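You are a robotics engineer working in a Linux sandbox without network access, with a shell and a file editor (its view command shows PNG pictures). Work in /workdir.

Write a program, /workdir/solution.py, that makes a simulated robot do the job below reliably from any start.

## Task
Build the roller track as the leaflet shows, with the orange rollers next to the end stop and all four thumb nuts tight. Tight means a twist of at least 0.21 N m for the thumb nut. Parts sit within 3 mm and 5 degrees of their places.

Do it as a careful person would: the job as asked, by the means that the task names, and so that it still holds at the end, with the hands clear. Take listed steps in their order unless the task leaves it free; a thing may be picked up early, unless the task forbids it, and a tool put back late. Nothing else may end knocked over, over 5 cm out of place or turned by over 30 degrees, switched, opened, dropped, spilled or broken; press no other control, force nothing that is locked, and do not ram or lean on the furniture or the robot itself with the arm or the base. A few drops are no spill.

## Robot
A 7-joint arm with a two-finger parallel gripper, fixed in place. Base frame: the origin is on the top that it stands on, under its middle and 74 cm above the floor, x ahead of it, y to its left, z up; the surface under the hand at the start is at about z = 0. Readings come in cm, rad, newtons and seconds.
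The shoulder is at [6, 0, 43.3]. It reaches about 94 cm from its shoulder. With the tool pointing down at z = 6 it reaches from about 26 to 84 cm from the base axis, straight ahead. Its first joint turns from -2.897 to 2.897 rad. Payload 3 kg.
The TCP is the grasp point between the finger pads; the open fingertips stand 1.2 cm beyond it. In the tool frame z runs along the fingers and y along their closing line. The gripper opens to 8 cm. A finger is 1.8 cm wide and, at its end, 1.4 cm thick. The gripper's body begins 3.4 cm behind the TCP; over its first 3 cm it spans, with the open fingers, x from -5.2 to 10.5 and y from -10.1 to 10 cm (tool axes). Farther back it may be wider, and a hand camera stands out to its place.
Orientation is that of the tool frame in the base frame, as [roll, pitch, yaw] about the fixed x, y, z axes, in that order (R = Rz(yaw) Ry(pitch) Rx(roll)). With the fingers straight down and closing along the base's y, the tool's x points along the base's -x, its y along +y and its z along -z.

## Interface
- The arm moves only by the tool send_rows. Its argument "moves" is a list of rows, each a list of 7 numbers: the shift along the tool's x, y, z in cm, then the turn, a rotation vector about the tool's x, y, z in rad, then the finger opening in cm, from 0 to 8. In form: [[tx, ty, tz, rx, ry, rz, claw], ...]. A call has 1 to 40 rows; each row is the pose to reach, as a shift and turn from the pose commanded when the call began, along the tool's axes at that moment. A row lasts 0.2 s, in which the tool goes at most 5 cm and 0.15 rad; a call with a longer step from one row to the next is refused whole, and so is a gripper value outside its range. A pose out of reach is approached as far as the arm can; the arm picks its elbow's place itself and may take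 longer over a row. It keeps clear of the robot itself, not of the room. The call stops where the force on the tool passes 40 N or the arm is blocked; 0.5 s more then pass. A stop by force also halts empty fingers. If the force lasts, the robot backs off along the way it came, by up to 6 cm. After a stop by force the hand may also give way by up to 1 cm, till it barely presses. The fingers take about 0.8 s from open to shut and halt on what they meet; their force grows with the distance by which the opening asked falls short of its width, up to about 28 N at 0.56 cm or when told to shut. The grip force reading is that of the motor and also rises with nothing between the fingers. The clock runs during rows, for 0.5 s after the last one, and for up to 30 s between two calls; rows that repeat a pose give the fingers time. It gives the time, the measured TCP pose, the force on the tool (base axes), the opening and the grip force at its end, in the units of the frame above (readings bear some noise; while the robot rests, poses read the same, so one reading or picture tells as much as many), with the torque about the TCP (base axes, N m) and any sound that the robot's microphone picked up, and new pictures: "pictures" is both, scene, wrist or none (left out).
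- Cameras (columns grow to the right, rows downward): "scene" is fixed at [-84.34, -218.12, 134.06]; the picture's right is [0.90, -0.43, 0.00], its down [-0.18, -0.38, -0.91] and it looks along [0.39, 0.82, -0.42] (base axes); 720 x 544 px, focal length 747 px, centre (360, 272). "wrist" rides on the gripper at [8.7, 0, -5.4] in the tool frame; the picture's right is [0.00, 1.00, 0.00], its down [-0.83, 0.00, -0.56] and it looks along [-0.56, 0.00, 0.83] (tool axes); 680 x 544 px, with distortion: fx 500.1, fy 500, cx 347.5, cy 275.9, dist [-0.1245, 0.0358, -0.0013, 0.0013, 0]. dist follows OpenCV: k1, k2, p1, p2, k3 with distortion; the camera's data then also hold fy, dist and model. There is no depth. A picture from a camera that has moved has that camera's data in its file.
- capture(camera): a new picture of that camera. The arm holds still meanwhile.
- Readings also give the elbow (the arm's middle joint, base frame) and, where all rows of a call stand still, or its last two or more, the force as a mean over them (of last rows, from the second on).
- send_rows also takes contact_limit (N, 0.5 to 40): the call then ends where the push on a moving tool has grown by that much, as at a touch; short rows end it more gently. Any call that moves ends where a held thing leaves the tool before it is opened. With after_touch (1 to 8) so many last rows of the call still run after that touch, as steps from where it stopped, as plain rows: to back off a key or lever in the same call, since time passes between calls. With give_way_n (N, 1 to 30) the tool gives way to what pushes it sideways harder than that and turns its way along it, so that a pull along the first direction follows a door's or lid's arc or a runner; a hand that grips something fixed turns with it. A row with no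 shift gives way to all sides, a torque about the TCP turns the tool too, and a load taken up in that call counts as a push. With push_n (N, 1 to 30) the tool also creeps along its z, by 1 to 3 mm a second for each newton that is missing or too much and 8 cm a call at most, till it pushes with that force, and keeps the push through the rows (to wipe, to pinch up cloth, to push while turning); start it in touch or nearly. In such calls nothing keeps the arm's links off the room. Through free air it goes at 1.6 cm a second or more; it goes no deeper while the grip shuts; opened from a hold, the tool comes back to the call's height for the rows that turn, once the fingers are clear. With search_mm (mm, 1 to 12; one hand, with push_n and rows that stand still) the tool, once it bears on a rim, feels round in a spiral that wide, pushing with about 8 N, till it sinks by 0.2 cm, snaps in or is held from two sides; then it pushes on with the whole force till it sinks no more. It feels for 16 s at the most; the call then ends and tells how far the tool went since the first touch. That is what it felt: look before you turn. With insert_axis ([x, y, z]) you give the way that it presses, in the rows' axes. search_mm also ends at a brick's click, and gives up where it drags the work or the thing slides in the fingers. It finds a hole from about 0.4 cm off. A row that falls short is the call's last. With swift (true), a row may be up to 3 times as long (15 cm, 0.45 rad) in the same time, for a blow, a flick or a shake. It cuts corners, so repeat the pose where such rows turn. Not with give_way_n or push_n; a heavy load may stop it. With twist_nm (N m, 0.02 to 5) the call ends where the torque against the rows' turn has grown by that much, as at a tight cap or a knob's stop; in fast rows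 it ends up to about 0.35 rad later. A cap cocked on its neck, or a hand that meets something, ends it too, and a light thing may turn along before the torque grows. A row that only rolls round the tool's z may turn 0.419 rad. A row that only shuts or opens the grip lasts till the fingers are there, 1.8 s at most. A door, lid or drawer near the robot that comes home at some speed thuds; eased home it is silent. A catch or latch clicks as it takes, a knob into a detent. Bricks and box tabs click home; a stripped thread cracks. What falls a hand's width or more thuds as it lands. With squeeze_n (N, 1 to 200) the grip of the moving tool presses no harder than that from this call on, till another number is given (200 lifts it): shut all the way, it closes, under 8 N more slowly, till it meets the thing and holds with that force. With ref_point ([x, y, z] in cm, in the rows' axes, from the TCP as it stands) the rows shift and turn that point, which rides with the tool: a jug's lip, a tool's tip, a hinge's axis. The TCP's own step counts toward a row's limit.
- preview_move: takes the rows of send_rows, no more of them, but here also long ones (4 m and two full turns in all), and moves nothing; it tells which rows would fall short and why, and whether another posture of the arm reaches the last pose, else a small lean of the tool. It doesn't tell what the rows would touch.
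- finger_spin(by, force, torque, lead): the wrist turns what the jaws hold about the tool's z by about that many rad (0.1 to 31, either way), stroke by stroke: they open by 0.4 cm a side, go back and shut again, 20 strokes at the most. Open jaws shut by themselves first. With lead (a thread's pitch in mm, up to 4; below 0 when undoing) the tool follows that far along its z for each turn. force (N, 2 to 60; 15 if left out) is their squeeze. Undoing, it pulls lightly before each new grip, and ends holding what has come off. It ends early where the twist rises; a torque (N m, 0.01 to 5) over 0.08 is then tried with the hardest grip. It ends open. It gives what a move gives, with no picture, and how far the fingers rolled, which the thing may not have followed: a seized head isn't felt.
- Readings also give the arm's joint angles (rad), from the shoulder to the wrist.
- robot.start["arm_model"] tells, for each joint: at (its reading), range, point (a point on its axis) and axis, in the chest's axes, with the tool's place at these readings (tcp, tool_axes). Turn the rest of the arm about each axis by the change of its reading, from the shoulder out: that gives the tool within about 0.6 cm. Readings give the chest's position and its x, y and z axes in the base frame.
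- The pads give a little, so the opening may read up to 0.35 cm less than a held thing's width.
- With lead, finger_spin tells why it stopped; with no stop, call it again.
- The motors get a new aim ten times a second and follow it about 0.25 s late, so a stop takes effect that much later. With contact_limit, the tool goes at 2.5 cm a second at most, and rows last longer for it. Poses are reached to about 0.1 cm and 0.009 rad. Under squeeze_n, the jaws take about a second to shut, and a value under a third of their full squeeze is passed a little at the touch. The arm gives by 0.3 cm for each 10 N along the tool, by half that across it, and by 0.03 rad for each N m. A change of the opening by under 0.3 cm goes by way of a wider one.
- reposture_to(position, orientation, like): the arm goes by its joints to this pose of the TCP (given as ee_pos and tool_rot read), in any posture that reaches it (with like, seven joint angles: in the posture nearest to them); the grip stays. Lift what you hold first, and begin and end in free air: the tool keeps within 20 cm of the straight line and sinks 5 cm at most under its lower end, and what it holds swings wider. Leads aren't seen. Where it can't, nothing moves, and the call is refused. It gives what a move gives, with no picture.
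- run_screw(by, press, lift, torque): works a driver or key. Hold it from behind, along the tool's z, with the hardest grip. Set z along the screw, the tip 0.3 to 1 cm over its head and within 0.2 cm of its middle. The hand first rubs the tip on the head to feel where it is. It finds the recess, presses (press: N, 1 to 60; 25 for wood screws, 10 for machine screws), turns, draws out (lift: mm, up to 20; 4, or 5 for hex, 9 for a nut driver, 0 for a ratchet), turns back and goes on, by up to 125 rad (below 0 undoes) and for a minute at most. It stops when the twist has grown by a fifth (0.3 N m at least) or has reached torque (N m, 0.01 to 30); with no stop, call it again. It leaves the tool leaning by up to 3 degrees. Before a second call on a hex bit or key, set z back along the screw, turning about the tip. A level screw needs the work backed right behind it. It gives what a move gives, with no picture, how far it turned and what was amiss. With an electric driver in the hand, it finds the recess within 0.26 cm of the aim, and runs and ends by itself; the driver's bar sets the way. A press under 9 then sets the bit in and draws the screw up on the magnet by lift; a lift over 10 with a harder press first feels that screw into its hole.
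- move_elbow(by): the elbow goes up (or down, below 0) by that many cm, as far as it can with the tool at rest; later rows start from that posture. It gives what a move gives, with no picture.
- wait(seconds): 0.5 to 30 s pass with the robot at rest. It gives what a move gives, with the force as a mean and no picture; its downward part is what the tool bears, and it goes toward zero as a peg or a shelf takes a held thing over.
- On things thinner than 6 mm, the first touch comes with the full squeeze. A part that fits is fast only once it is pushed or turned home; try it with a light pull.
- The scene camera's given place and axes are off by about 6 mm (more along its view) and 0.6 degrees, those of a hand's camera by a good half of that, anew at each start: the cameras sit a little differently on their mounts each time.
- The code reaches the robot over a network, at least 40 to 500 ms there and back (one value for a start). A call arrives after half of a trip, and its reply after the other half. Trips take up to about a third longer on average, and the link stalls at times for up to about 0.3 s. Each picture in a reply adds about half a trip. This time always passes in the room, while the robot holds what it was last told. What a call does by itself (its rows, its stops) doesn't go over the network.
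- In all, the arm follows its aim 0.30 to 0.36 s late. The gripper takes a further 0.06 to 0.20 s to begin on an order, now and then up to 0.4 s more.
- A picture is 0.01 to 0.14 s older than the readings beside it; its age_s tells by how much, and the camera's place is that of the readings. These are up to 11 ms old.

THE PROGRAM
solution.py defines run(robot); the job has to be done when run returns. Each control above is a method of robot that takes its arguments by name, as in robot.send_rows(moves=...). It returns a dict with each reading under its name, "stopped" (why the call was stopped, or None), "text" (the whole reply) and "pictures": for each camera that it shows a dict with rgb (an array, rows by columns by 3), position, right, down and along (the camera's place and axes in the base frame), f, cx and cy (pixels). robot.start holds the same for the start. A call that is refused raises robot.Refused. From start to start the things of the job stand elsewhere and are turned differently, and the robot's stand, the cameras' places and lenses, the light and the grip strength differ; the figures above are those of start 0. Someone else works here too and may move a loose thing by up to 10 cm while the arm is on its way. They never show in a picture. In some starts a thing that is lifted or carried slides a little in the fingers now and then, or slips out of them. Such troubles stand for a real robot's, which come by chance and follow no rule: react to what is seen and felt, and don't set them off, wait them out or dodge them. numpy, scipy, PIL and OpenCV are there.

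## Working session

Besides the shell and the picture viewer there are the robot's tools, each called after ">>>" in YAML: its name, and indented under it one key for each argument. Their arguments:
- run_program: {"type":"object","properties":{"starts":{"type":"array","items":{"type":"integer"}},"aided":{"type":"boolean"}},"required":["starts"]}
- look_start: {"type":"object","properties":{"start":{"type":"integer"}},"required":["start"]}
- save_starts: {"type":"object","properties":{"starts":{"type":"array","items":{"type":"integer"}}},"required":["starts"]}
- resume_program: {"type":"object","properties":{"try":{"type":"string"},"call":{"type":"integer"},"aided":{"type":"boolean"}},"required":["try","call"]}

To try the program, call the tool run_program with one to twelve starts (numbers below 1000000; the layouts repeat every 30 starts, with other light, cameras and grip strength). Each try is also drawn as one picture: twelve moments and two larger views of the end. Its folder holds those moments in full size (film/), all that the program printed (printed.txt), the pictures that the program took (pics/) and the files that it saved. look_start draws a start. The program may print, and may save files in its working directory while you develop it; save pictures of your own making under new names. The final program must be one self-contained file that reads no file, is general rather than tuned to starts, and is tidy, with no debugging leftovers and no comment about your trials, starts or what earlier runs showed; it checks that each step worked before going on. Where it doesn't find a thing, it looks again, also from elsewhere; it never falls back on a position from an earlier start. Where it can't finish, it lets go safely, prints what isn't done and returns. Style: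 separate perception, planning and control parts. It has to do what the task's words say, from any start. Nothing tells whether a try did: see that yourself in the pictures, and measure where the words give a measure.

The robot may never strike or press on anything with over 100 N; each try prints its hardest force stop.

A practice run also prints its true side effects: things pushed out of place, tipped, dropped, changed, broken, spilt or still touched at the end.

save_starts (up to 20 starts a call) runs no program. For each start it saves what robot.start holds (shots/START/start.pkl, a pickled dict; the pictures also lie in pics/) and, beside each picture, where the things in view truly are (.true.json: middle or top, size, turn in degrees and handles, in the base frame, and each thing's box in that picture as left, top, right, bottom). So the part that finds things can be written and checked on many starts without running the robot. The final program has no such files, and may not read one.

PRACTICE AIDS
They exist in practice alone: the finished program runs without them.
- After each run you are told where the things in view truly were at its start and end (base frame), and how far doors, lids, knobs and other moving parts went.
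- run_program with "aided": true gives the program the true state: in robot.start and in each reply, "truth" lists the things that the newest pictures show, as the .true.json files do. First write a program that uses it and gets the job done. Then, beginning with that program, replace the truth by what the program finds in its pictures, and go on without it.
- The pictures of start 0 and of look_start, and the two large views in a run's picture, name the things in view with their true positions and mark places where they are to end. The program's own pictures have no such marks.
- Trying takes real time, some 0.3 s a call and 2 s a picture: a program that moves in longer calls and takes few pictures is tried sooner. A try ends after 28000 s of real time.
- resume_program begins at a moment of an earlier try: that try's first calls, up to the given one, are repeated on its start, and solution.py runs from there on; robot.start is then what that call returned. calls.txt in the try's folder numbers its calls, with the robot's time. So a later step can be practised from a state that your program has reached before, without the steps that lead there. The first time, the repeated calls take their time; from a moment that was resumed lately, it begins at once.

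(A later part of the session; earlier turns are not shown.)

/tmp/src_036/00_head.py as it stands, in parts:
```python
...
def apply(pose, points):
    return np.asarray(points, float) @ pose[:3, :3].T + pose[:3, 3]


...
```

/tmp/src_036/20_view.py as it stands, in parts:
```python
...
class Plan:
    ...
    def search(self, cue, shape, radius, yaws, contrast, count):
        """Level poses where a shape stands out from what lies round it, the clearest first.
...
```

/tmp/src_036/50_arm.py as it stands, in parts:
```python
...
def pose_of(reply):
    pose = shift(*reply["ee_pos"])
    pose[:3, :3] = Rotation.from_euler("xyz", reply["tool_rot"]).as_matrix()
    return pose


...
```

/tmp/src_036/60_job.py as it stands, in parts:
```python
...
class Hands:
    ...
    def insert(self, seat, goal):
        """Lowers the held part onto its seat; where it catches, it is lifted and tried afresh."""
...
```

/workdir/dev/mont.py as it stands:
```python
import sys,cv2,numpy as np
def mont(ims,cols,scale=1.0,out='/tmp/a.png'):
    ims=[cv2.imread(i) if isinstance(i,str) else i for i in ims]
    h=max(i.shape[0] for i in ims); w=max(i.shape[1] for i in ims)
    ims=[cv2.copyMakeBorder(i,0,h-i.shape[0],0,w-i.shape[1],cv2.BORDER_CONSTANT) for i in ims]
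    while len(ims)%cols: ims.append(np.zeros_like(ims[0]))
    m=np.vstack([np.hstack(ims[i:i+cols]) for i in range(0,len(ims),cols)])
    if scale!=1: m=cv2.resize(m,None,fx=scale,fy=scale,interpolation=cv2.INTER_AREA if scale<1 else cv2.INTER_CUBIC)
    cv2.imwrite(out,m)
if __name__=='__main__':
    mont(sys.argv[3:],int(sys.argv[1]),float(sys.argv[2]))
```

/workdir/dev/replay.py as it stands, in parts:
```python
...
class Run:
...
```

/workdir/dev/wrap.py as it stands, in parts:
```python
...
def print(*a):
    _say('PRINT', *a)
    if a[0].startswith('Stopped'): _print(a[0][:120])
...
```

>>> run_program:
  starts: [452,431,433,434,440,441,442,443,444,446,447,449]

```text
start 452: the program ran to its end; ended at 1359 s after 780 calls; force stops 0; side effects: none; picture: runs/036_start452/film.png
truly, at the start (base frame, cm): steel roller middle [40.5, 69.7, 2.4], turned -90.0 degrees; steel roller middle [40.5, 60.9, 2.4], turned -90.0 degrees; steel roller middle [40.5, 56.3, 2.4], turned -90.0 degrees; steel roller middle [40.5, 52.1, 2.4], turned -90.0 degrees; steel roller middle [40.5, -4.3, 2.4], turned -90.0 degrees; steel roller middle [40.5, -13.1, 2.4], turned -90.0 degrees; steel roller middle [40.5, -17.5, 2.4], turned -90.0 degrees; brake roller middle [40.5, 65.1, 2.4], turned -90.0 degrees; brake roller middle [40.5, -8.9, 2.4], turned -90.0 degrees; red end stop middle [25.5, -9.6, 4.4], turned 0.0 degrees; yellow guide bar middle [19.7, 19.7, 0.9], turned -86.0 degrees; yellow guide bar middle [27.7, 21.8, 0.9], turned -92.0 degrees; thumb nut middle [29.7, 75.3, 0.8], turned 91.0 degrees; thumb nut middle [15.8, 55.8, 0.8], turned 95.0 degrees; thumb nut middle [20.6, 54.2, 0.8], turned -5.0 degrees; thumb nut middle [20.6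, 47.0, 0.8], turned -34.0 degrees
truly, at the end (base frame, cm): steel roller middle [39.9, 42.8, 4.2], turned -90.0 degrees; steel roller middle [39.9, 19.9, 4.2], turned -90.0 degrees; steel roller middle [40.0, 29.1, 4.2], turned -90.0 degrees; steel roller middle [40.0, 24.5, 4.2], turned -90.0 degrees; steel roller middle [40.0, 38.2, 4.2], turned -90.0 degrees; steel roller middle [40.1, 15.3, 4.2], turned -90.0 degrees; steel roller middle [40.0, 33.7, 4.2], turned -90.0 degrees; brake roller middle [40.1, 6.0, 4.2], turned -90.0 degrees; brake roller middle [40.0, 10.7, 4.2], turned -90.0 degrees; red end stop middle [39.9, 2.7, 5.8], turned -90.0 degrees; yellow guide bar middle [48.7, 24.4, 5.9], turned -90.0 degrees; yellow guide bar middle [31.2, 24.5, 5.9], turned -90.0 degrees; thumb nut middle [31.3, 8.3, 7.6], turned 84.0 degrees; thumb nut middle [48.7, 8.3, 7.6], turned 71.0 degrees; thumb nut middle [48.7, 40.5, 7.6], turned -72.0 degrees; thumb nut middle [31.3, 40.5, 7.6], turned -56.0 degrees
Trouble with the steel roller in notch 5: the steel roller slipped out of the fingers.
The roller track is built.

start 431: the program ran to its end; ended at 1441 s after 853 calls; force stops 0; side effects: none; picture: runs/036_start431/film.png
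truly, at the start (base frame, cm): steel roller middle [40.5, 49.7, 2.4], turned -90.0 degrees; steel roller middle [40.5, 40.9, 2.4], turned -90.0 degrees; steel roller middle [40.5, 36.4, 2.4], turned -90.0 degrees; steel roller middle [40.5, 32.1, 2.4], turned -90.0 degrees; steel roller middle [40.5, -24.3, 2.4], turned -90.0 degrees; steel roller middle [40.5, -33.1, 2.4], turned -90.0 degrees; steel roller middle [40.5, -37.5, 2.4], turned -90.0 degrees; brake roller middle [40.5, 45.2, 2.4], turned -90.0 degrees; brake roller middle [40.5, -28.8, 2.4], turned -90.0 degrees; red end stop middle [25.5, -29.6, 4.4], turned 0.0 degrees; yellow guide bar middle [19.8, 9.7, 0.9], turned -87.0 degrees; yellow guide bar middle [27.0, 3.1, 0.9], turned -84.0 degrees; thumb nut middle [27.8, 38.0, 0.8], turned 74.0 degrees; thumb nut middle [22.9, 33.5, 0.8], turned 88.0 degrees; track leaflet middle [61.6, 4.5, 13.3], turned -89.0 degrees
truly, at the end (base frame, cm): steel roller middle [40.0, 18.2, 4.2], turned -90.0 degrees; steel roller middle [40.0, 9.1, 4.2], turned -90.0 degrees; steel roller middle [40.1, -0.1, 4.2], turned -90.0 degrees; steel roller middle [40.0, 4.5, 4.2], turned -90.0 degrees; steel roller middle [39.9, 22.9, 4.2], turned -90.0 degrees; steel roller middle [39.9, -4.8, 4.2], turned -90.0 degrees; steel roller middle [40.0, 13.7, 4.2], turned -90.0 degrees; brake roller middle [40.0, -14.0, 4.2], turned -90.0 degrees; brake roller middle [39.9, -9.3, 4.2], turned -90.0 degrees; red end stop middle [40.0, -17.3, 5.8], turned 90.0 degrees; yellow guide bar middle [31.4, 4.4, 5.9], turned -90.0 degrees; yellow guide bar middle [48.8, 4.5, 5.9], turned 90.0 degrees; thumb nut middle [48.7, -11.7, 7.6], turned -7.0 degrees; thumb nut middle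 [31.3, -11.7, 7.6], turned 37.0 degrees; thumb nut middle [48.7, 20.5, 7.6], turned -140.0 degrees; thumb nut middle [31.3, 20.5, 7.6], turned 59.0 degrees
The roller track is built.

start 433: the program ran to its end; ended at 1531 s after 748 calls; force stops 0; side effects: none; picture: runs/036_start433/film.png
truly, at the start (base frame, cm): steel roller middle [40.5, 59.7, 2.4], turned -90.0 degrees; steel roller middle [40.5, 50.9, 2.4], turned -90.0 degrees; steel roller middle [40.5, 46.3, 2.4], turned -90.0 degrees; steel roller middle [40.5, 42.1, 2.4], turned -90.0 degrees; steel roller middle [40.5, -14.3, 2.4], turned -90.0 degrees; steel roller middle [40.5, -23.1, 2.4], turned -90.0 degrees; steel roller middle [40.5, -27.5, 2.4], turned -90.0 degrees; brake roller middle [40.5, 55.1, 2.4], turned -90.0 degrees; brake roller middle [40.5, -18.9, 2.4], turned -90.0 degrees; red end stop middle [25.5, -19.6, 4.4], turned 0.0 degrees; yellow guide bar middle [17.6, 18.6, 0.9], turned -93.0 degrees; yellow guide bar middle [26.5, 11.6, 0.9], turned -83.0 degrees; thumb nut middle [27.5, 61.0, 0.8], turned 139.0 degrees; thumb nut middle [17.7, 43.5, 0.8], turned 74.0 degrees; thumb nut middle [35.2, 34.3, 0.8], turned -91.0 degrees; thumb nut middle [25.3, 38.9, 0.8], turned -179.0 degrees
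truly, at the end (base frame, cm): steel roller middle [40.0, 32.9, 4.2], turned -90.0 degrees; steel roller middle [40.0, 9.9, 4.2], turned -90.0 degrees; steel roller middle [39.9, 19.1, 4.2], turned -90.0 degrees; steel roller middle [40.0, 14.5, 4.2], turned -90.0 degrees; steel roller middle [40.0, 28.3, 4.2], turned -90.0 degrees; steel roller middle [40.1, 5.2, 4.2], turned -90.0 degrees; steel roller middle [40.0, 23.7, 4.2], turned -90.0 degrees; brake roller middle [40.1, 0.7, 4.2], turned -90.0 degrees; brake roller middle [40.1, -4.0, 4.2], turned -90.0 degrees; red end stop middle [40.0, -7.3, 5.8], turned -90.0 degrees; yellow guide bar middle [48.7, 14.4, 5.9], turned -90.0 degrees; yellow guide bar middle [31.4, 14.4, 5.9], turned -90.0 degrees; thumb nut middle [31.3, -1.7, 7.6], turned 89.0 degrees; thumb nut middle [48.7, -1.7, 7.6], turned 5.0 degrees; thumb nut middle [48.7, 30.5, 7.6], turned -131.0 degrees; thumb nut middle [31.3, 30.5, 7.6], turned 145.0 degrees
Trouble with the thumb nut on the right far stud: the thumb nut is not where it was.
The roller track is built.

start 434: the program ran to its end; ended at 1483 s after 743 calls; force stops 0; side effects: none; picture: runs/036_start434/film.png
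truly, at the start (base frame, cm): steel roller middle [77.9, 20.6, 2.4], turned -135.0 degrees; steel roller middle [71.7, 14.4, 2.4], turned -135.0 degrees; steel roller middle [68.5, 11.2, 2.4], turned -135.0 degrees; steel roller middle [65.4, 8.2, 2.4], turned -135.0 degrees; steel roller middle [25.6, -31.7, 2.4], turned -135.0 degrees; steel roller middle [19.3, -37.9, 2.4], turned -135.0 degrees; steel roller middle [16.2, -41.0, 2.4], turned -135.0 degrees; brake roller middle [74.7, 17.4, 2.4], turned -135.0 degrees; brake roller middle [22.4, -34.9, 2.4], turned -135.0 degrees; red end stop middle [11.2, -24.8, 4.4], turned -45.0 degrees; yellow guide bar middle [31.5, 3.5, 0.9], turned -133.0 degrees; yellow guide bar middle [33.2, -3.9, 0.9], turned -140.0 degrees; thumb nut middle [53.0, 30.1, 0.8], turned 4.0 degrees; thumb nut middle [58.9, 20.1, 0.8], turned 135.0 degrees; thumb nut middle [53.8, 13.7, 0.8], turned -49.0 degrees; thumb nut middle [49.7, 22.4, 0.8], turned -90.0 degrees
truly, at the end (base frame, cm): steel roller middle [55.3, -1.2, 4.2], turned -135.0 degrees; steel roller middle [39.1, -17.5, 4.2], turned -135.0 degrees; steel roller middle [48.8, -7.7, 4.2], turned -135.0 degrees; steel roller middle [45.5, -11.0, 4.2], turned -135.0 degrees; steel roller middle [58.6, 2.0, 4.2], turned -135.0 degrees; steel roller middle [42.3, -14.2, 4.2], turned -135.0 degrees; steel roller middle [52.1, -4.5, 4.2], turned -135.0 degrees; brake roller middle [35.8, -20.8, 4.2], turned -135.0 degrees; red end stop middle [30.2, -26.4, 5.8], turned 45.0 degrees; yellow guide bar middle [51.7, -17.1, 5.9], turned -135.0 degrees; yellow guide bar middle [39.3, -4.8, 5.9], turned -135.0 degrees; thumb nut middle [63.1, -5.8, 7.6], turned -32.0 degrees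; thumb nut middle [50.8, 6.5, 7.6], turned 103.0 degrees; thumb nut middle [28.0, -16.3, 7.6], turned -90.0 degrees; thumb nut middle [40.3, -28.6, 7.6], turned -124.0 degrees; track leaflet middle [63.5, -26.7, 13.3], turned -135.0 degrees
Trouble with the thumb nut on the right far stud: the thumb nut is not where it was.
The roller track is built.

start 440: the program ran to its end; ended at 1625 s after 821 calls; force stops 0; side effects: none; picture: runs/036_start440/film.png
truly, at the start (base frame, cm): steel roller middle [40.5, 44.7, 2.4], turned -90.0 degrees; steel roller middle [40.5, 35.9, 2.4], turned -90.0 degrees; steel roller middle [40.5, 31.4, 2.4], turned -90.0 degrees; steel roller middle [40.5, 27.1, 2.4], turned -90.0 degrees; steel roller middle [40.5, -29.3, 2.4], turned -90.0 degrees; steel roller middle [40.5, -38.1, 2.4], turned -90.0 degrees; steel roller middle [40.5, -42.5, 2.4], turned -90.0 degrees; brake roller middle [40.5, 40.2, 2.4], turned -90.0 degrees; brake roller middle [40.5, -33.8, 2.4], turned -90.0 degrees; red end stop middle [25.5, -34.6, 4.4], turned 0.0 degrees; yellow guide bar middle [20.3, 0.5, 0.9], turned -86.0 degrees; yellow guide bar middle [26.4, -4.7, 0.9], turned -87.0 degrees; thumb nut middle [26.3, 36.8, 0.8], turned 68.0 degrees; thumb nut middle [45.0, 9.7, 0.8], turned 115.0 degrees; track leaflet middle [61.2, -6.5, 13.3], turned -92.0 degrees
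truly, at the end (base frame, cm): steel roller middle [40.1, 17.9, 4.2], turned -90.0 degrees; steel roller middle [40.0, -5.1, 4.2], turned -90.0 degrees; steel roller middle [40.0, -0.5, 4.2], turned -90.0 degrees; steel roller middle [39.9, 4.1, 4.2], turned -90.0 degrees; steel roller middle [40.0, 13.3, 4.2], turned -90.0 degrees; steel roller middle [40.0, -9.8, 4.2], turned -90.0 degrees; steel roller middle [39.9, 8.6, 4.2], turned -90.0 degrees; brake roller middle [40.0, -14.4, 4.2], turned -90.0 degrees; brake roller middle [40.0, -19.0, 4.2], turned -90.0 degrees; red end stop middle [40.1, -22.3, 5.8], turned -90.0 degrees; yellow guide bar middle [48.7, -0.7, 5.9], turned -90.0 degrees; yellow guide bar middle [31.2, -0.7, 5.9], turned -90.0 degrees; thumb nut middle [48.7, 15.5, 7.6], turned 88.0 degrees; thumb nut middle [31.3, -16.7, 7.6], turned 12.0 degrees; thumb nut middle [31.3, 15.5, 7.6], turned 24.0 degrees; thumb nut middle [48.7, -16.7, 7.6], turned 43.0 degrees
Trouble with the guide bar on the far rail: the guide bar has moved.
The roller track is built.

start 441: the program ran to its end; ended at 1647 s after 849 calls; force stops 1, the hardest at 40 N; side effects: none; picture: runs/036_start441/film.png
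truly, at the start (base frame, cm): steel roller middle [40.5, 44.7, 2.4], turned -90.0 degrees; steel roller middle [40.5, 35.9, 2.4], turned -90.0 degrees; steel roller middle [40.5, 31.4, 2.4], turned -90.0 degrees; steel roller middle [40.5, 27.1, 2.4], turned -90.0 degrees; steel roller middle [40.5, -29.3, 2.4], turned -90.0 degrees; steel roller middle [40.5, -38.1, 2.4], turned -90.0 degrees; steel roller middle [40.5, -42.5, 2.4], turned -90.0 degrees; brake roller middle [40.5, 40.2, 2.4], turned -90.0 degrees; brake roller middle [40.5, -33.8, 2.4], turned -90.0 degrees; red end stop middle [25.5, -34.6, 4.4], turned 0.0 degrees; yellow guide bar middle [18.5, 9.9, 0.9], turned -88.0 degrees; yellow guide bar middle [25.4, -4.2, 0.9], turned -86.0 degrees; thumb nut middle [14.0, 41.4, 0.8], turned 55.0 degrees; thumb nut middle [12.2, 29.8, 0.8], turned 68.0 degrees; thumb nut middle [35.5, 21.5, 0.8], turned -40.0 degrees; thumb nut middle [27.4, 25.4, 0.8], turned 93.0 degrees
truly, at the end (base frame, cm): steel roller middle [40.0, 13.3, 4.2], turned -90.0 degrees; steel roller middle [40.0, 4.1, 4.2], turned -90.0 degrees; steel roller middle [40.1, -5.1, 4.2], turned -90.0 degrees; steel roller middle [40.1, -0.5, 4.2], turned -90.0 degrees; steel roller middle [40.0, 17.9, 4.2], turned -90.0 degrees; steel roller middle [40.0, -9.8, 4.2], turned -90.0 degrees; steel roller middle [40.0, 8.7, 4.2], turned -90.0 degrees; brake roller middle [40.1, -18.9, 4.2], turned -90.0 degrees; brake roller middle [40.0, -14.3, 4.2], turned -90.0 degrees; red end stop middle [40.0, -22.3, 5.8], turned 90.0 degrees; yellow guide bar middle [48.7, -0.6, 5.9], turned -90.0 degrees; yellow guide bar middle [31.3, -0.6, 5.9], turned -90.0 degrees; thumb nut middle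 [48.7, 15.5, 7.6], turned 29.0 degrees; thumb nut middle [31.3, 15.5, 7.6], turned 45.0 degrees; thumb nut middle [31.3, -16.7, 7.6], turned -61.0 degrees; thumb nut middle [48.7, -16.7, 7.6], turned 53.0 degrees
The roller track is built.

start 442: the program ran to its end; ended at 1457 s after 739 calls; force stops 0; side effects: none; picture: runs/036_start442/film.png
truly, at the start (base frame, cm): steel roller middle [77.9, 20.6, 2.4], turned -135.0 degrees; steel roller middle [71.7, 14.4, 2.4], turned -135.0 degrees; steel roller middle [68.5, 11.2, 2.4], turned -135.0 degrees; steel roller middle [65.5, 8.2, 2.4], turned -135.0 degrees; steel roller middle [25.6, -31.7, 2.4], turned -135.0 degrees; steel roller middle [19.3, -37.9, 2.4], turned -135.0 degrees; steel roller middle [16.2, -41.0, 2.4], turned -135.0 degrees; brake roller middle [74.7, 17.4, 2.4], turned -135.0 degrees; brake roller middle [22.4, -34.9, 2.4], turned -135.0 degrees; red end stop middle [11.2, -24.8, 4.4], turned -45.0 degrees; yellow guide bar middle [27.3, 0.3, 0.9], turned -129.0 degrees; yellow guide bar middle [35.9, -4.5, 0.9], turned -136.0 degrees; thumb nut middle [54.8, 26.9, 0.8], turned -58.0 degrees; thumb nut middle [63.8, 26.5, 0.8], turned 50.0 degrees; thumb nut middle [46.8, 26.7, 0.8], turned -75.0 degrees
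truly, at the end (base frame, cm): steel roller middle [58.6, 2.0, 4.2], turned -135.0 degrees; steel roller middle [48.8, -7.7, 4.2], turned -135.0 degrees; steel roller middle [42.4, -14.3, 4.2], turned -135.0 degrees; steel roller middle [45.6, -11.0, 4.2], turned -135.0 degrees; steel roller middle [55.3, -1.2, 4.2], turned -135.0 degrees; steel roller middle [39.1, -17.6, 4.2], turned -135.0 degrees; steel roller middle [52.1, -4.5, 4.2], turned -135.0 degrees; brake roller middle [35.8, -20.8, 4.2], turned -135.0 degrees; red end stop middle [30.1, -26.3, 5.8], turned 45.0 degrees; yellow guide bar middle [51.7, -17.3, 5.9], turned -135.0 degrees; yellow guide bar middle [39.5, -4.9, 5.9], turned -135.0 degrees; thumb nut middle [28.0, -16.3, 7.6], turned -91.0 degrees; thumb nut middle [50.8, 6.5, 7.6], turned -2.0 degrees; thumb nut middle [40.3, -28.6, 7.6], turned -95.0 degrees; thumb nut middle [63.1, -5.8, 7.6], turned -162.0 degrees; track leaflet middle [67.5, -22.8, 13.3], turned -135.0 degrees
The roller track is built.

start 443: the program ran to its end; ended at 1388 s after 776 calls; force stops 0; side effects: none; picture: runs/036_start443/film.png
truly, at the start (base frame, cm): steel roller middle [40.5, 69.7, 2.4], turned -90.0 degrees; steel roller middle [40.5, 60.9, 2.4], turned -90.0 degrees; steel roller middle [40.5, 56.4, 2.4], turned -90.0 degrees; steel roller middle [40.5, 52.1, 2.4], turned -90.0 degrees; steel roller middle [40.5, -4.3, 2.4], turned -90.0 degrees; steel roller middle [40.5, -13.1, 2.4], turned -90.0 degrees; steel roller middle [40.5, -17.5, 2.4], turned -90.0 degrees; brake roller middle [40.5, 65.2, 2.4], turned -90.0 degrees; brake roller middle [40.5, -8.8, 2.4], turned -90.0 degrees; red end stop middle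 [25.5, -9.6, 4.4], turned 0.0 degrees; yellow guide bar middle [18.4, 27.6, 0.9], turned -84.0 degrees; yellow guide bar middle [24.8, 22.8, 0.9], turned -91.0 degrees; thumb nut middle [24.6, 77.9, 0.8], turned 166.0 degrees; track leaflet middle [61.4, 26.7, 13.3], turned -85.0 degrees
truly, at the end (base frame, cm): steel roller middle [40.0, 38.3, 4.2], turned -90.0 degrees; steel roller middle [39.9, 24.5, 4.2], turned -90.0 degrees; steel roller middle [39.9, 19.9, 4.2], turned -90.0 degrees; steel roller middle [40.1, 15.3, 4.2], turned -90.0 degrees; steel roller middle [40.0, 42.9, 4.2], turned -90.0 degrees; steel roller middle [40.1, 29.1, 4.2], turned -90.0 degrees; steel roller middle [39.9, 33.6, 4.2], turned -90.0 degrees; brake roller middle [40.0, 6.0, 4.2], turned -90.0 degrees; brake roller middle [39.9, 10.7, 4.2], turned -90.0 degrees; red end stop middle [40.0, 2.7, 5.8], turned 90.0 degrees; yellow guide bar middle [48.7, 24.4, 5.9], turned -90.0 degrees; yellow guide bar middle [31.2, 24.4, 5.9], turned -90.0 degrees; thumb nut middle [31.3, 8.3, 7.6], turned 122.0 degrees; thumb nut middle [48.7, 8.3, 7.6], turned 94.0 degrees; thumb nut middle [48.7, 40.5, 7.6], turned 85.0 degrees; thumb nut middle [31.3, 40.5, 7.6], turned -55.0 degrees
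The roller track is built.

start 444: the program ran to its end; ended at 1364 s after 714 calls; force stops 0; side effects: none; picture: runs/036_start444/film.png
truly, at the start (base frame, cm): steel roller middle [40.5, 69.7, 2.4], turned -90.0 degrees; steel roller middle [40.5, 60.9, 2.4], turned -90.0 degrees; steel roller middle [40.5, 56.4, 2.4], turned -90.0 degrees; steel roller middle [40.5, 52.1, 2.4], turned -90.0 degrees; steel roller middle [40.5, -4.3, 2.4], turned -90.0 degrees; steel roller middle [40.5, -13.1, 2.4], turned -90.0 degrees; steel roller middle [40.5, -17.5, 2.4], turned -90.0 degrees; brake roller middle [40.5, 65.2, 2.4], turned -90.0 degrees; brake roller middle [40.5, -8.8, 2.4], turned -90.0 degrees; red end stop middle [25.5, -9.6, 4.4], turned 0.0 degrees; yellow guide bar middle [17.6, 25.0, 0.9], turned -89.0 degrees; yellow guide bar middle [27.9, 22.5, 0.9], turned -89.0 degrees; thumb nut middle [17.7, 66.1, 0.8], turned 158.0 degrees; thumb nut middle [16.3, 49.7, 0.8], turned 81.0 degrees; thumb nut middle [20.3, 57.0, 0.8], turned 173.0 degrees; thumb nut middle [35.0, 47.1, 0.8], turned 96.0 degrees
truly, at the end (base frame, cm): steel roller middle [40.0, 42.9, 4.2], turned -90.0 degrees; steel roller middle [40.0, 19.9, 4.2], turned -90.0 degrees; steel roller middle [40.0, 29.1, 4.2], turned -90.0 degrees; steel roller middle [40.0, 24.4, 4.2], turned -90.0 degrees; steel roller middle [40.0, 38.3, 4.2], turned -90.0 degrees; steel roller middle [40.0, 15.2, 4.2], turned -90.0 degrees; steel roller middle [39.9, 33.7, 4.2], turned -90.0 degrees; brake roller middle [40.1, 10.7, 4.2], turned -90.0 degrees; brake roller middle [40.0, 6.0, 4.2], turned -90.0 degrees; red end stop middle [40.0, 2.8, 5.8], turned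 90.0 degrees; yellow guide bar middle [48.6, 24.4, 5.9], turned -90.0 degrees; yellow guide bar middle [31.2, 24.5, 5.9], turned -90.0 degrees; thumb nut middle [31.3, 40.5, 7.6], turned 122.0 degrees; thumb nut middle [48.7, 40.5, 7.6], turned 46.0 degrees; thumb nut middle [31.3, 8.3, 7.6], turned 67.0 degrees; track leaflet middle [63.6, 20.5, 13.3], turned -90.0 degrees
The roller track is built.

start 446: the program ran to its end; ended at 1409 s after 736 calls; force stops 0; side effects: none; picture: runs/036_start446/film.png
truly, at the start (base frame, cm): steel roller middle [40.5, 49.7, 2.4], turned -90.0 degrees; steel roller middle [40.5, 40.9, 2.4], turned -90.0 degrees; steel roller middle [40.5, 36.4, 2.4], turned -90.0 degrees; steel roller middle [40.5, 32.1, 2.4], turned -90.0 degrees; steel roller middle [40.5, -24.3, 2.4], turned -90.0 degrees; steel roller middle [40.5, -33.1, 2.4], turned -90.0 degrees; steel roller middle [40.5, -37.5, 2.4], turned -90.0 degrees; brake roller middle [40.5, 45.2, 2.4], turned -90.0 degrees; brake roller middle [40.5, -28.8, 2.4], turned -90.0 degrees; red end stop middle [25.5, -29.6, 4.4], turned 0.0 degrees; yellow guide bar middle [18.7, 14.6, 0.9], turned -93.0 degrees; yellow guide bar middle [25.0, 4.1, 0.9], turned -94.0 degrees; thumb nut middle [37.1, 16.1, 0.8], turned -121.0 degrees; track leaflet middle [62.9, 4.4, 13.3], turned -90.0 degrees
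truly, at the end (base frame, cm): steel roller middle [40.0, 22.8, 4.2], turned -90.0 degrees; steel roller middle [40.1, 9.1, 4.2], turned -90.0 degrees; steel roller middle [40.0, 4.5, 4.2], turned -90.0 degrees; steel roller middle [40.0, -0.1, 4.2], turned -90.0 degrees; steel roller middle [40.0, 18.3, 4.2], turned -90.0 degrees; steel roller middle [40.0, -4.8, 4.2], turned -90.0 degrees; steel roller middle [39.9, 13.7, 4.2], turned -90.0 degrees; brake roller middle [40.1, -14.0, 4.2], turned -90.0 degrees; brake roller middle [40.1, -9.3, 4.2], turned -90.0 degrees; red end stop middle [39.9, -17.2, 5.8], turned -90.0 degrees; yellow guide bar middle [48.7, 4.3, 5.9], turned -90.0 degrees; yellow guide bar middle [31.3, 4.5, 5.9], turned -90.0 degrees; thumb nut middle [48.7, 20.5, 7.6], turned -149.0 degrees; thumb nut middle [31.3, -11.7, 7.6], turned 21.0 degrees; thumb nut middle [48.7, -11.7, 7.6], turned 63.0 degrees; thumb nut middle [31.3, 20.5, 7.6], turned -154.0 degrees
The roller track is built.

start 447: the program ran to its end; ended at 1361 s after 761 calls; force stops 0; side effects: none; picture: runs/036_start447/film.png
truly, at the start (base frame, cm): steel roller middle [40.5, 59.7, 2.4], turned -90.0 degrees; steel roller middle [40.5, 50.9, 2.4], turned -90.0 degrees; steel roller middle [40.5, 46.3, 2.4], turned -90.0 degrees; steel roller middle [40.5, 42.1, 2.4], turned -90.0 degrees; steel roller middle [40.5, -14.3, 2.4], turned -90.0 degrees; steel roller middle [40.5, -23.1, 2.4], turned -90.0 degrees; steel roller middle [40.5, -27.5, 2.4], turned -90.0 degrees; brake roller middle [40.5, 55.1, 2.4], turned -90.0 degrees; brake roller middle [40.5, -18.9, 2.4], turned -90.0 degrees; red end stop middle [25.5, -19.6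, 4.4], turned 0.0 degrees; yellow guide bar middle [17.5, 20.6, 0.9], turned -89.0 degrees; yellow guide bar middle [24.6, 11.1, 0.9], turned -87.0 degrees; thumb nut middle [28.4, 55.8, 0.8], turned 116.0 degrees; thumb nut middle [36.6, 25.2, 0.8], turned -179.0 degrees
truly, at the end (base frame, cm): steel roller middle [39.9, 32.9, 4.2], turned -90.0 degrees; steel roller middle [39.9, 19.1, 4.2], turned -90.0 degrees; steel roller middle [40.0, 14.5, 4.2], turned -90.0 degrees; steel roller middle [40.0, 9.8, 4.2], turned -90.0 degrees; steel roller middle [40.1, 28.2, 4.2], turned -90.0 degrees; steel roller middle [40.1, 5.3, 4.2], turned -90.0 degrees; steel roller middle [39.9, 23.5, 4.2], turned -90.0 degrees; brake roller middle [39.9, 0.7, 4.2], turned -90.0 degrees; brake roller middle [40.0, -4.1, 4.2], turned -90.0 degrees; red end stop middle [39.9, -7.3, 5.8], turned -90.0 degrees; yellow guide bar middle [48.7, 14.4, 5.9], turned -90.0 degrees; yellow guide bar middle [31.3, 14.5, 5.9], turned -90.0 degrees; thumb nut middle [48.7, -1.7, 7.6], turned 70.0 degrees; thumb nut middle [31.3, -1.7, 7.6], turned 94.0 degrees; thumb nut middle [48.7, 30.5, 7.6], turned 143.0 degrees; thumb nut middle [31.3, 30.5, 7.6], turned 145.0 degrees
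The roller track is built.

start 449: the program ran to its end; ended at 1567 s after 835 calls; force stops 0; side effects: none; picture: runs/036_start449/film.png
truly, at the start (base frame, cm): steel roller middle [40.5, 44.7, 2.4], turned -90.0 degrees; steel roller middle [40.5, 35.9, 2.4], turned -90.0 degrees; steel roller middle [40.5, 31.4, 2.4], turned -90.0 degrees; steel roller middle [40.5, 27.1, 2.4], turned -90.0 degrees; steel roller middle [40.5, -29.3, 2.4], turned -90.0 degrees; steel roller middle [40.5, -38.1, 2.4], turned -90.0 degrees; steel roller middle [40.5, -42.5, 2.4], turned -90.0 degrees; brake roller middle [40.5, 40.2, 2.4], turned -90.0 degrees; brake roller middle [40.5, -33.8, 2.4], turned -90.0 degrees; red end stop middle [25.5, -34.6, 4.4], turned 0.0 degrees; yellow guide bar middle [18.9, 6.8, 0.9], turned -88.0 degrees; yellow guide bar middle [25.1, -3.4, 0.9], turned -92.0 degrees; thumb nut middle [23.7, 51.4, 0.8], turned -86.0 degrees; thumb nut middle [13.4, 34.9, 0.8], turned 57.0 degrees; thumb nut middle [28.3, 25.8, 0.8], turned 125.0 degrees; thumb nut middle [36.2, 9.4, 0.8], turned -179.0 degrees
truly, at the end (base frame, cm): steel roller middle [40.1, 13.3, 4.2], turned -90.0 degrees; steel roller middle [40.0, 4.1, 4.2], turned -90.0 degrees; steel roller middle [40.0, -9.7, 4.2], turned -90.0 degrees; steel roller middle [40.1, -5.2, 4.2], turned -90.0 degrees; steel roller middle [39.9, 17.9, 4.2], turned -90.0 degrees; steel roller middle [40.0, -0.6, 4.2], turned -90.0 degrees; steel roller middle [40.0, 8.7, 4.2], turned -90.0 degrees; brake roller middle [40.0, -14.4, 4.2], turned -90.0 degrees; brake roller middle [40.0, -18.9, 4.2], turned -90.0 degrees; red end stop middle [40.1, -22.3, 5.8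], turned -90.0 degrees; yellow guide bar middle [48.7, -0.6, 5.9], turned -90.0 degrees; yellow guide bar middle [31.3, -0.6, 5.9], turned -90.0 degrees; thumb nut middle [48.7, 15.5, 7.6], turned -126.0 degrees; thumb nut middle [48.7, -16.7, 7.6], turned -36.0 degrees; thumb nut middle [31.3, -16.7, 7.6], turned 84.0 degrees; thumb nut middle [31.3, 15.5, 7.6], turned 165.0 degrees
The roller track is built.
```

```bash
cd /workdir; cmp solution.py /tmp/solution_036.py && echo same; ls runs/036_start441 runs/036_start441/film | tr '\n' ' '; echo; sed -n '1,3p;700,712p' runs/036_start444/calls.txt | cut -c1-260; grep -n -i -E 'limit at|blocked' runs/036_start441/calls.txt | cut -c1-300; for s in 434 442 444; do ls runs/036_start$s/pics/*.png | sed 's/.*\///' | sort -n | tail -5 | tr '\n' ' '; echo; done
```

```text
same
runs/036_start441: calls.txt film film.png pics printed.txt solution.py  runs/036_start441/film: 00_0s.png 01_38s.png 02_121s.png 03_180s.png 04_250s.png 05_402s.png 06_562s.png 07_868s.png 08_1015s.png 09_1191s.png 10_1466s.png 11_1647s.png 
1 1.8 s send_rows
2 3.8 s send_rows
3 4.0 s capture
700 1345.4 s send_rows
701 1346.8 s send_rows
702 1348.7 s send_rows
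703 1348.8 s capture
704 1354.6 s reposture_to
705 1356.3 s reposture_to
706 1357.5 s send_rows
707 1359.1 s send_rows
708 1359.2 s capture
709 1361.4 s send_rows
710 1361.5 s capture
711 1363.6 s send_rows
712 1363.8 s capture
718_wrist.png 793_wrist.png 798_wrist.png 800_wrist.png 802_wrist.png 
722_wrist.png 789_wrist.png 794_wrist.png 796_wrist.png 798_wrist.png 
698_wrist.png 762_wrist.png 767_wrist.png 769_wrist.png 771_wrist.png 
```

```bash
cd /workdir && python dev/mont.py 3 0.72 runs/036_start434/pics/{794,796,798}_wrist.png runs/036_start442/pics/{794,796,798}_wrist.png runs/036_start444/pics/{767,769,771}_wrist.png 2>/dev/null || python dev/mont.py 3 0.72 runs/036_start434/pics/{798,800,802}_wrist.png runs/036_start442/pics/{794,796,798}_wrist.png runs/036_start444/pics/{767,769,771}_wrist.png; cat > /tmp/b2.py <<'E'
import sys; sys.path.insert(0,'/workdir/dev')
from replay import *
import re
for d in sorted(glob.glob('/workdir/runs/035_*')):
    L=[l for l in open(d+'/trace.txt') if re.search('tight|pull|twist',l)]
    print(d[-3:],[l.split(']',1)[1].strip()[:40] for l in L][:8])
E
python /tmp/b2.py | cut -c1-260
```

```text
420 []
421 []
422 []
424 []
425 []
426 []
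428 []
429 []
430 []
432 []
437 []
448 []
```

View /tmp/a.png

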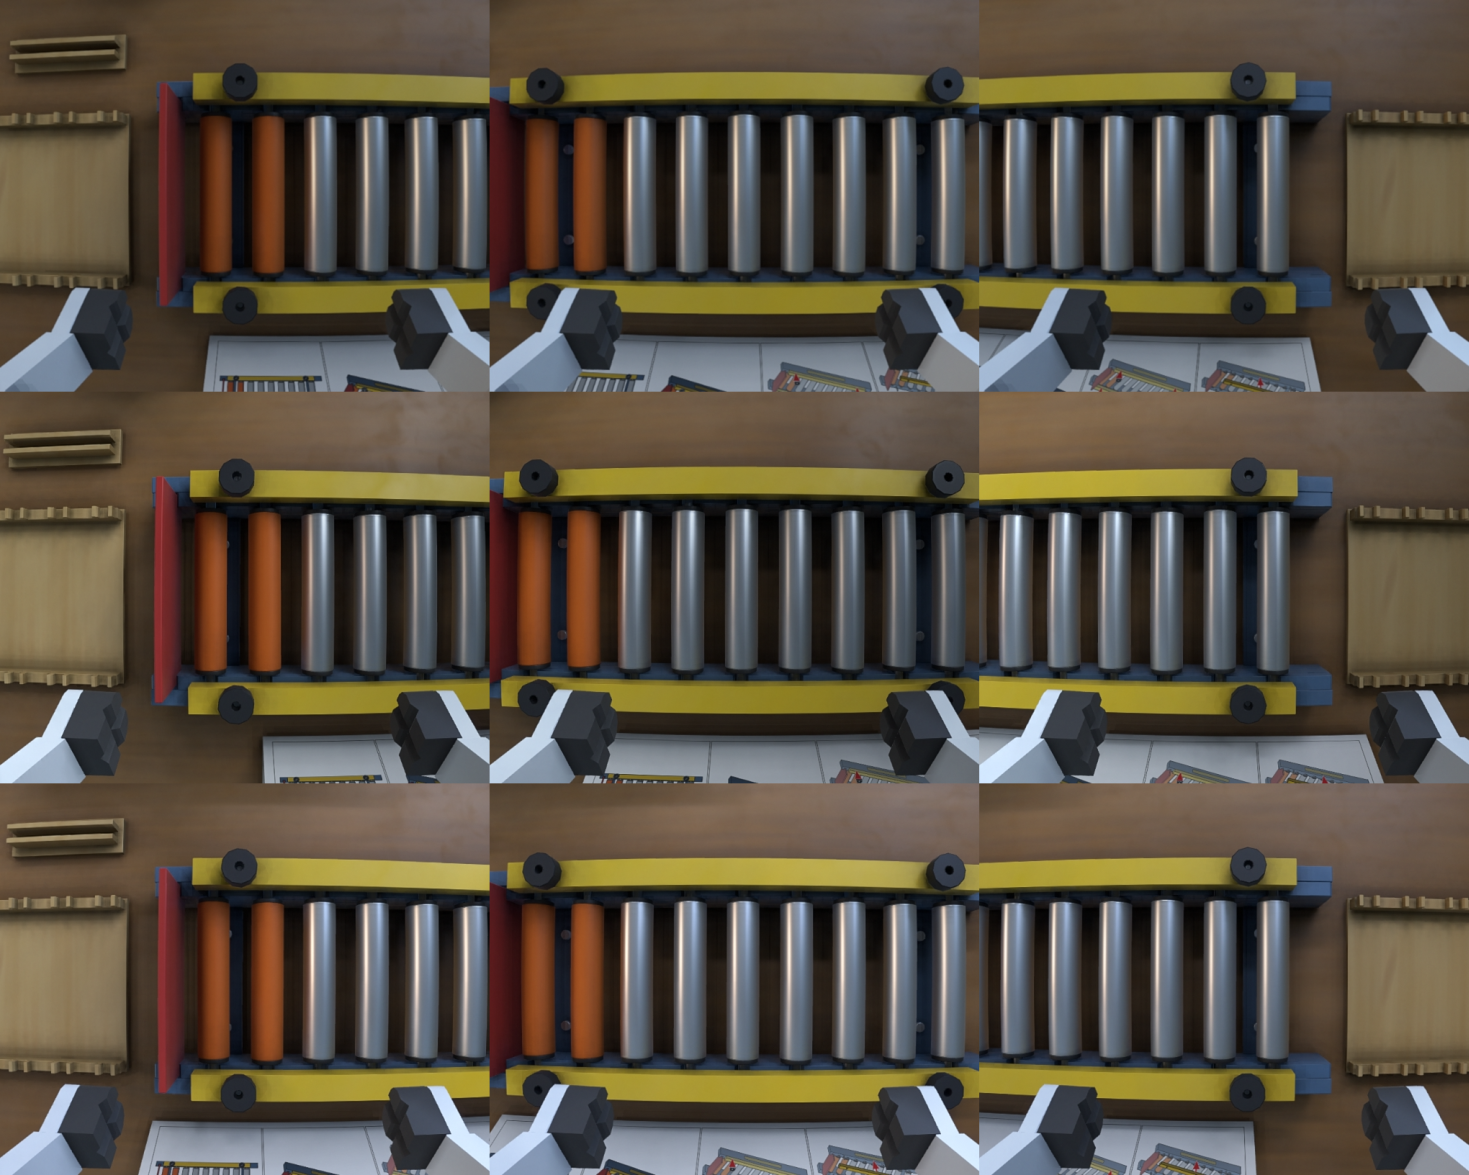

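```bash
cd /workdir && diff -r /tmp/src_035 src | grep -c '^[<>]'; cat > /tmp/b2.py <<'E'
import sys; sys.path.insert(0,'/workdir/dev')
from replay import *
for d in sorted(glob.glob('/workdir/runs/035_*')):
    r=Run(d); res={}; cr=0
    for l in r.log:
        if l['tag']=='call' and l['name']=='send_rows':
            o=l['o']; m=l['kw']['moves']; cr+='crack' in o['text']
            if m[-1]==1 and abs(m[0][5]-0.09)<1e-6:
                p=apply(r.base,o['ee_pos']); k=(int(np.sign(p[0])),int(np.sign(p[1])))
                res.setdefault(k,[]).append(-float(np.dot(o['torque'],pose_of(o)[:3,2])))
    print(d[-3:],[round(max(np.convolve(v,[.5,.5],'valid')),2) for v in res.values()],'cracks',cr)
E
python /tmp/b2.py; cat runs/036_start441/printed.txt
```

```text
6
420 [np.float64(0.41), np.float64(0.44), np.float64(0.41), np.float64(0.42)] cracks 0
421 [np.float64(0.4), np.float64(0.44), np.float64(0.4), np.float64(0.4)] cracks 0
422 [np.float64(0.41), np.float64(0.38), np.float64(0.5), np.float64(0.41)] cracks 0
424 [np.float64(0.49), np.float64(0.41), np.float64(0.45), np.float64(0.42)] cracks 0
425 [np.float64(0.42), np.float64(0.47), np.float64(0.44), np.float64(0.4)] cracks 0
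426 [np.float64(0.44), np.float64(0.41), np.float64(0.34), np.float64(0.38)] cracks 0
428 [np.float64(0.39), np.float64(0.41), np.float64(0.41), np.float64(0.44)] cracks 0
429 [np.float64(0.49), np.float64(0.39), np.float64(0.42), np.float64(0.36)] cracks 0
430 [np.float64(0.43), np.float64(0.48), np.float64(0.43), np.float64(0.42)] cracks 0
432 [np.float64(0.42), np.float64(0.4), np.float64(0.43), np.float64(0.48)] cracks 0
437 [np.float64(0.43), np.float64(0.46), np.float64(0.56), np.float64(0.5)] cracks 0
448 [np.float64(0.39), np.float64(0.42), np.float64(0.4), np.float64(0.35)] cracks 0
The roller track is built.
```

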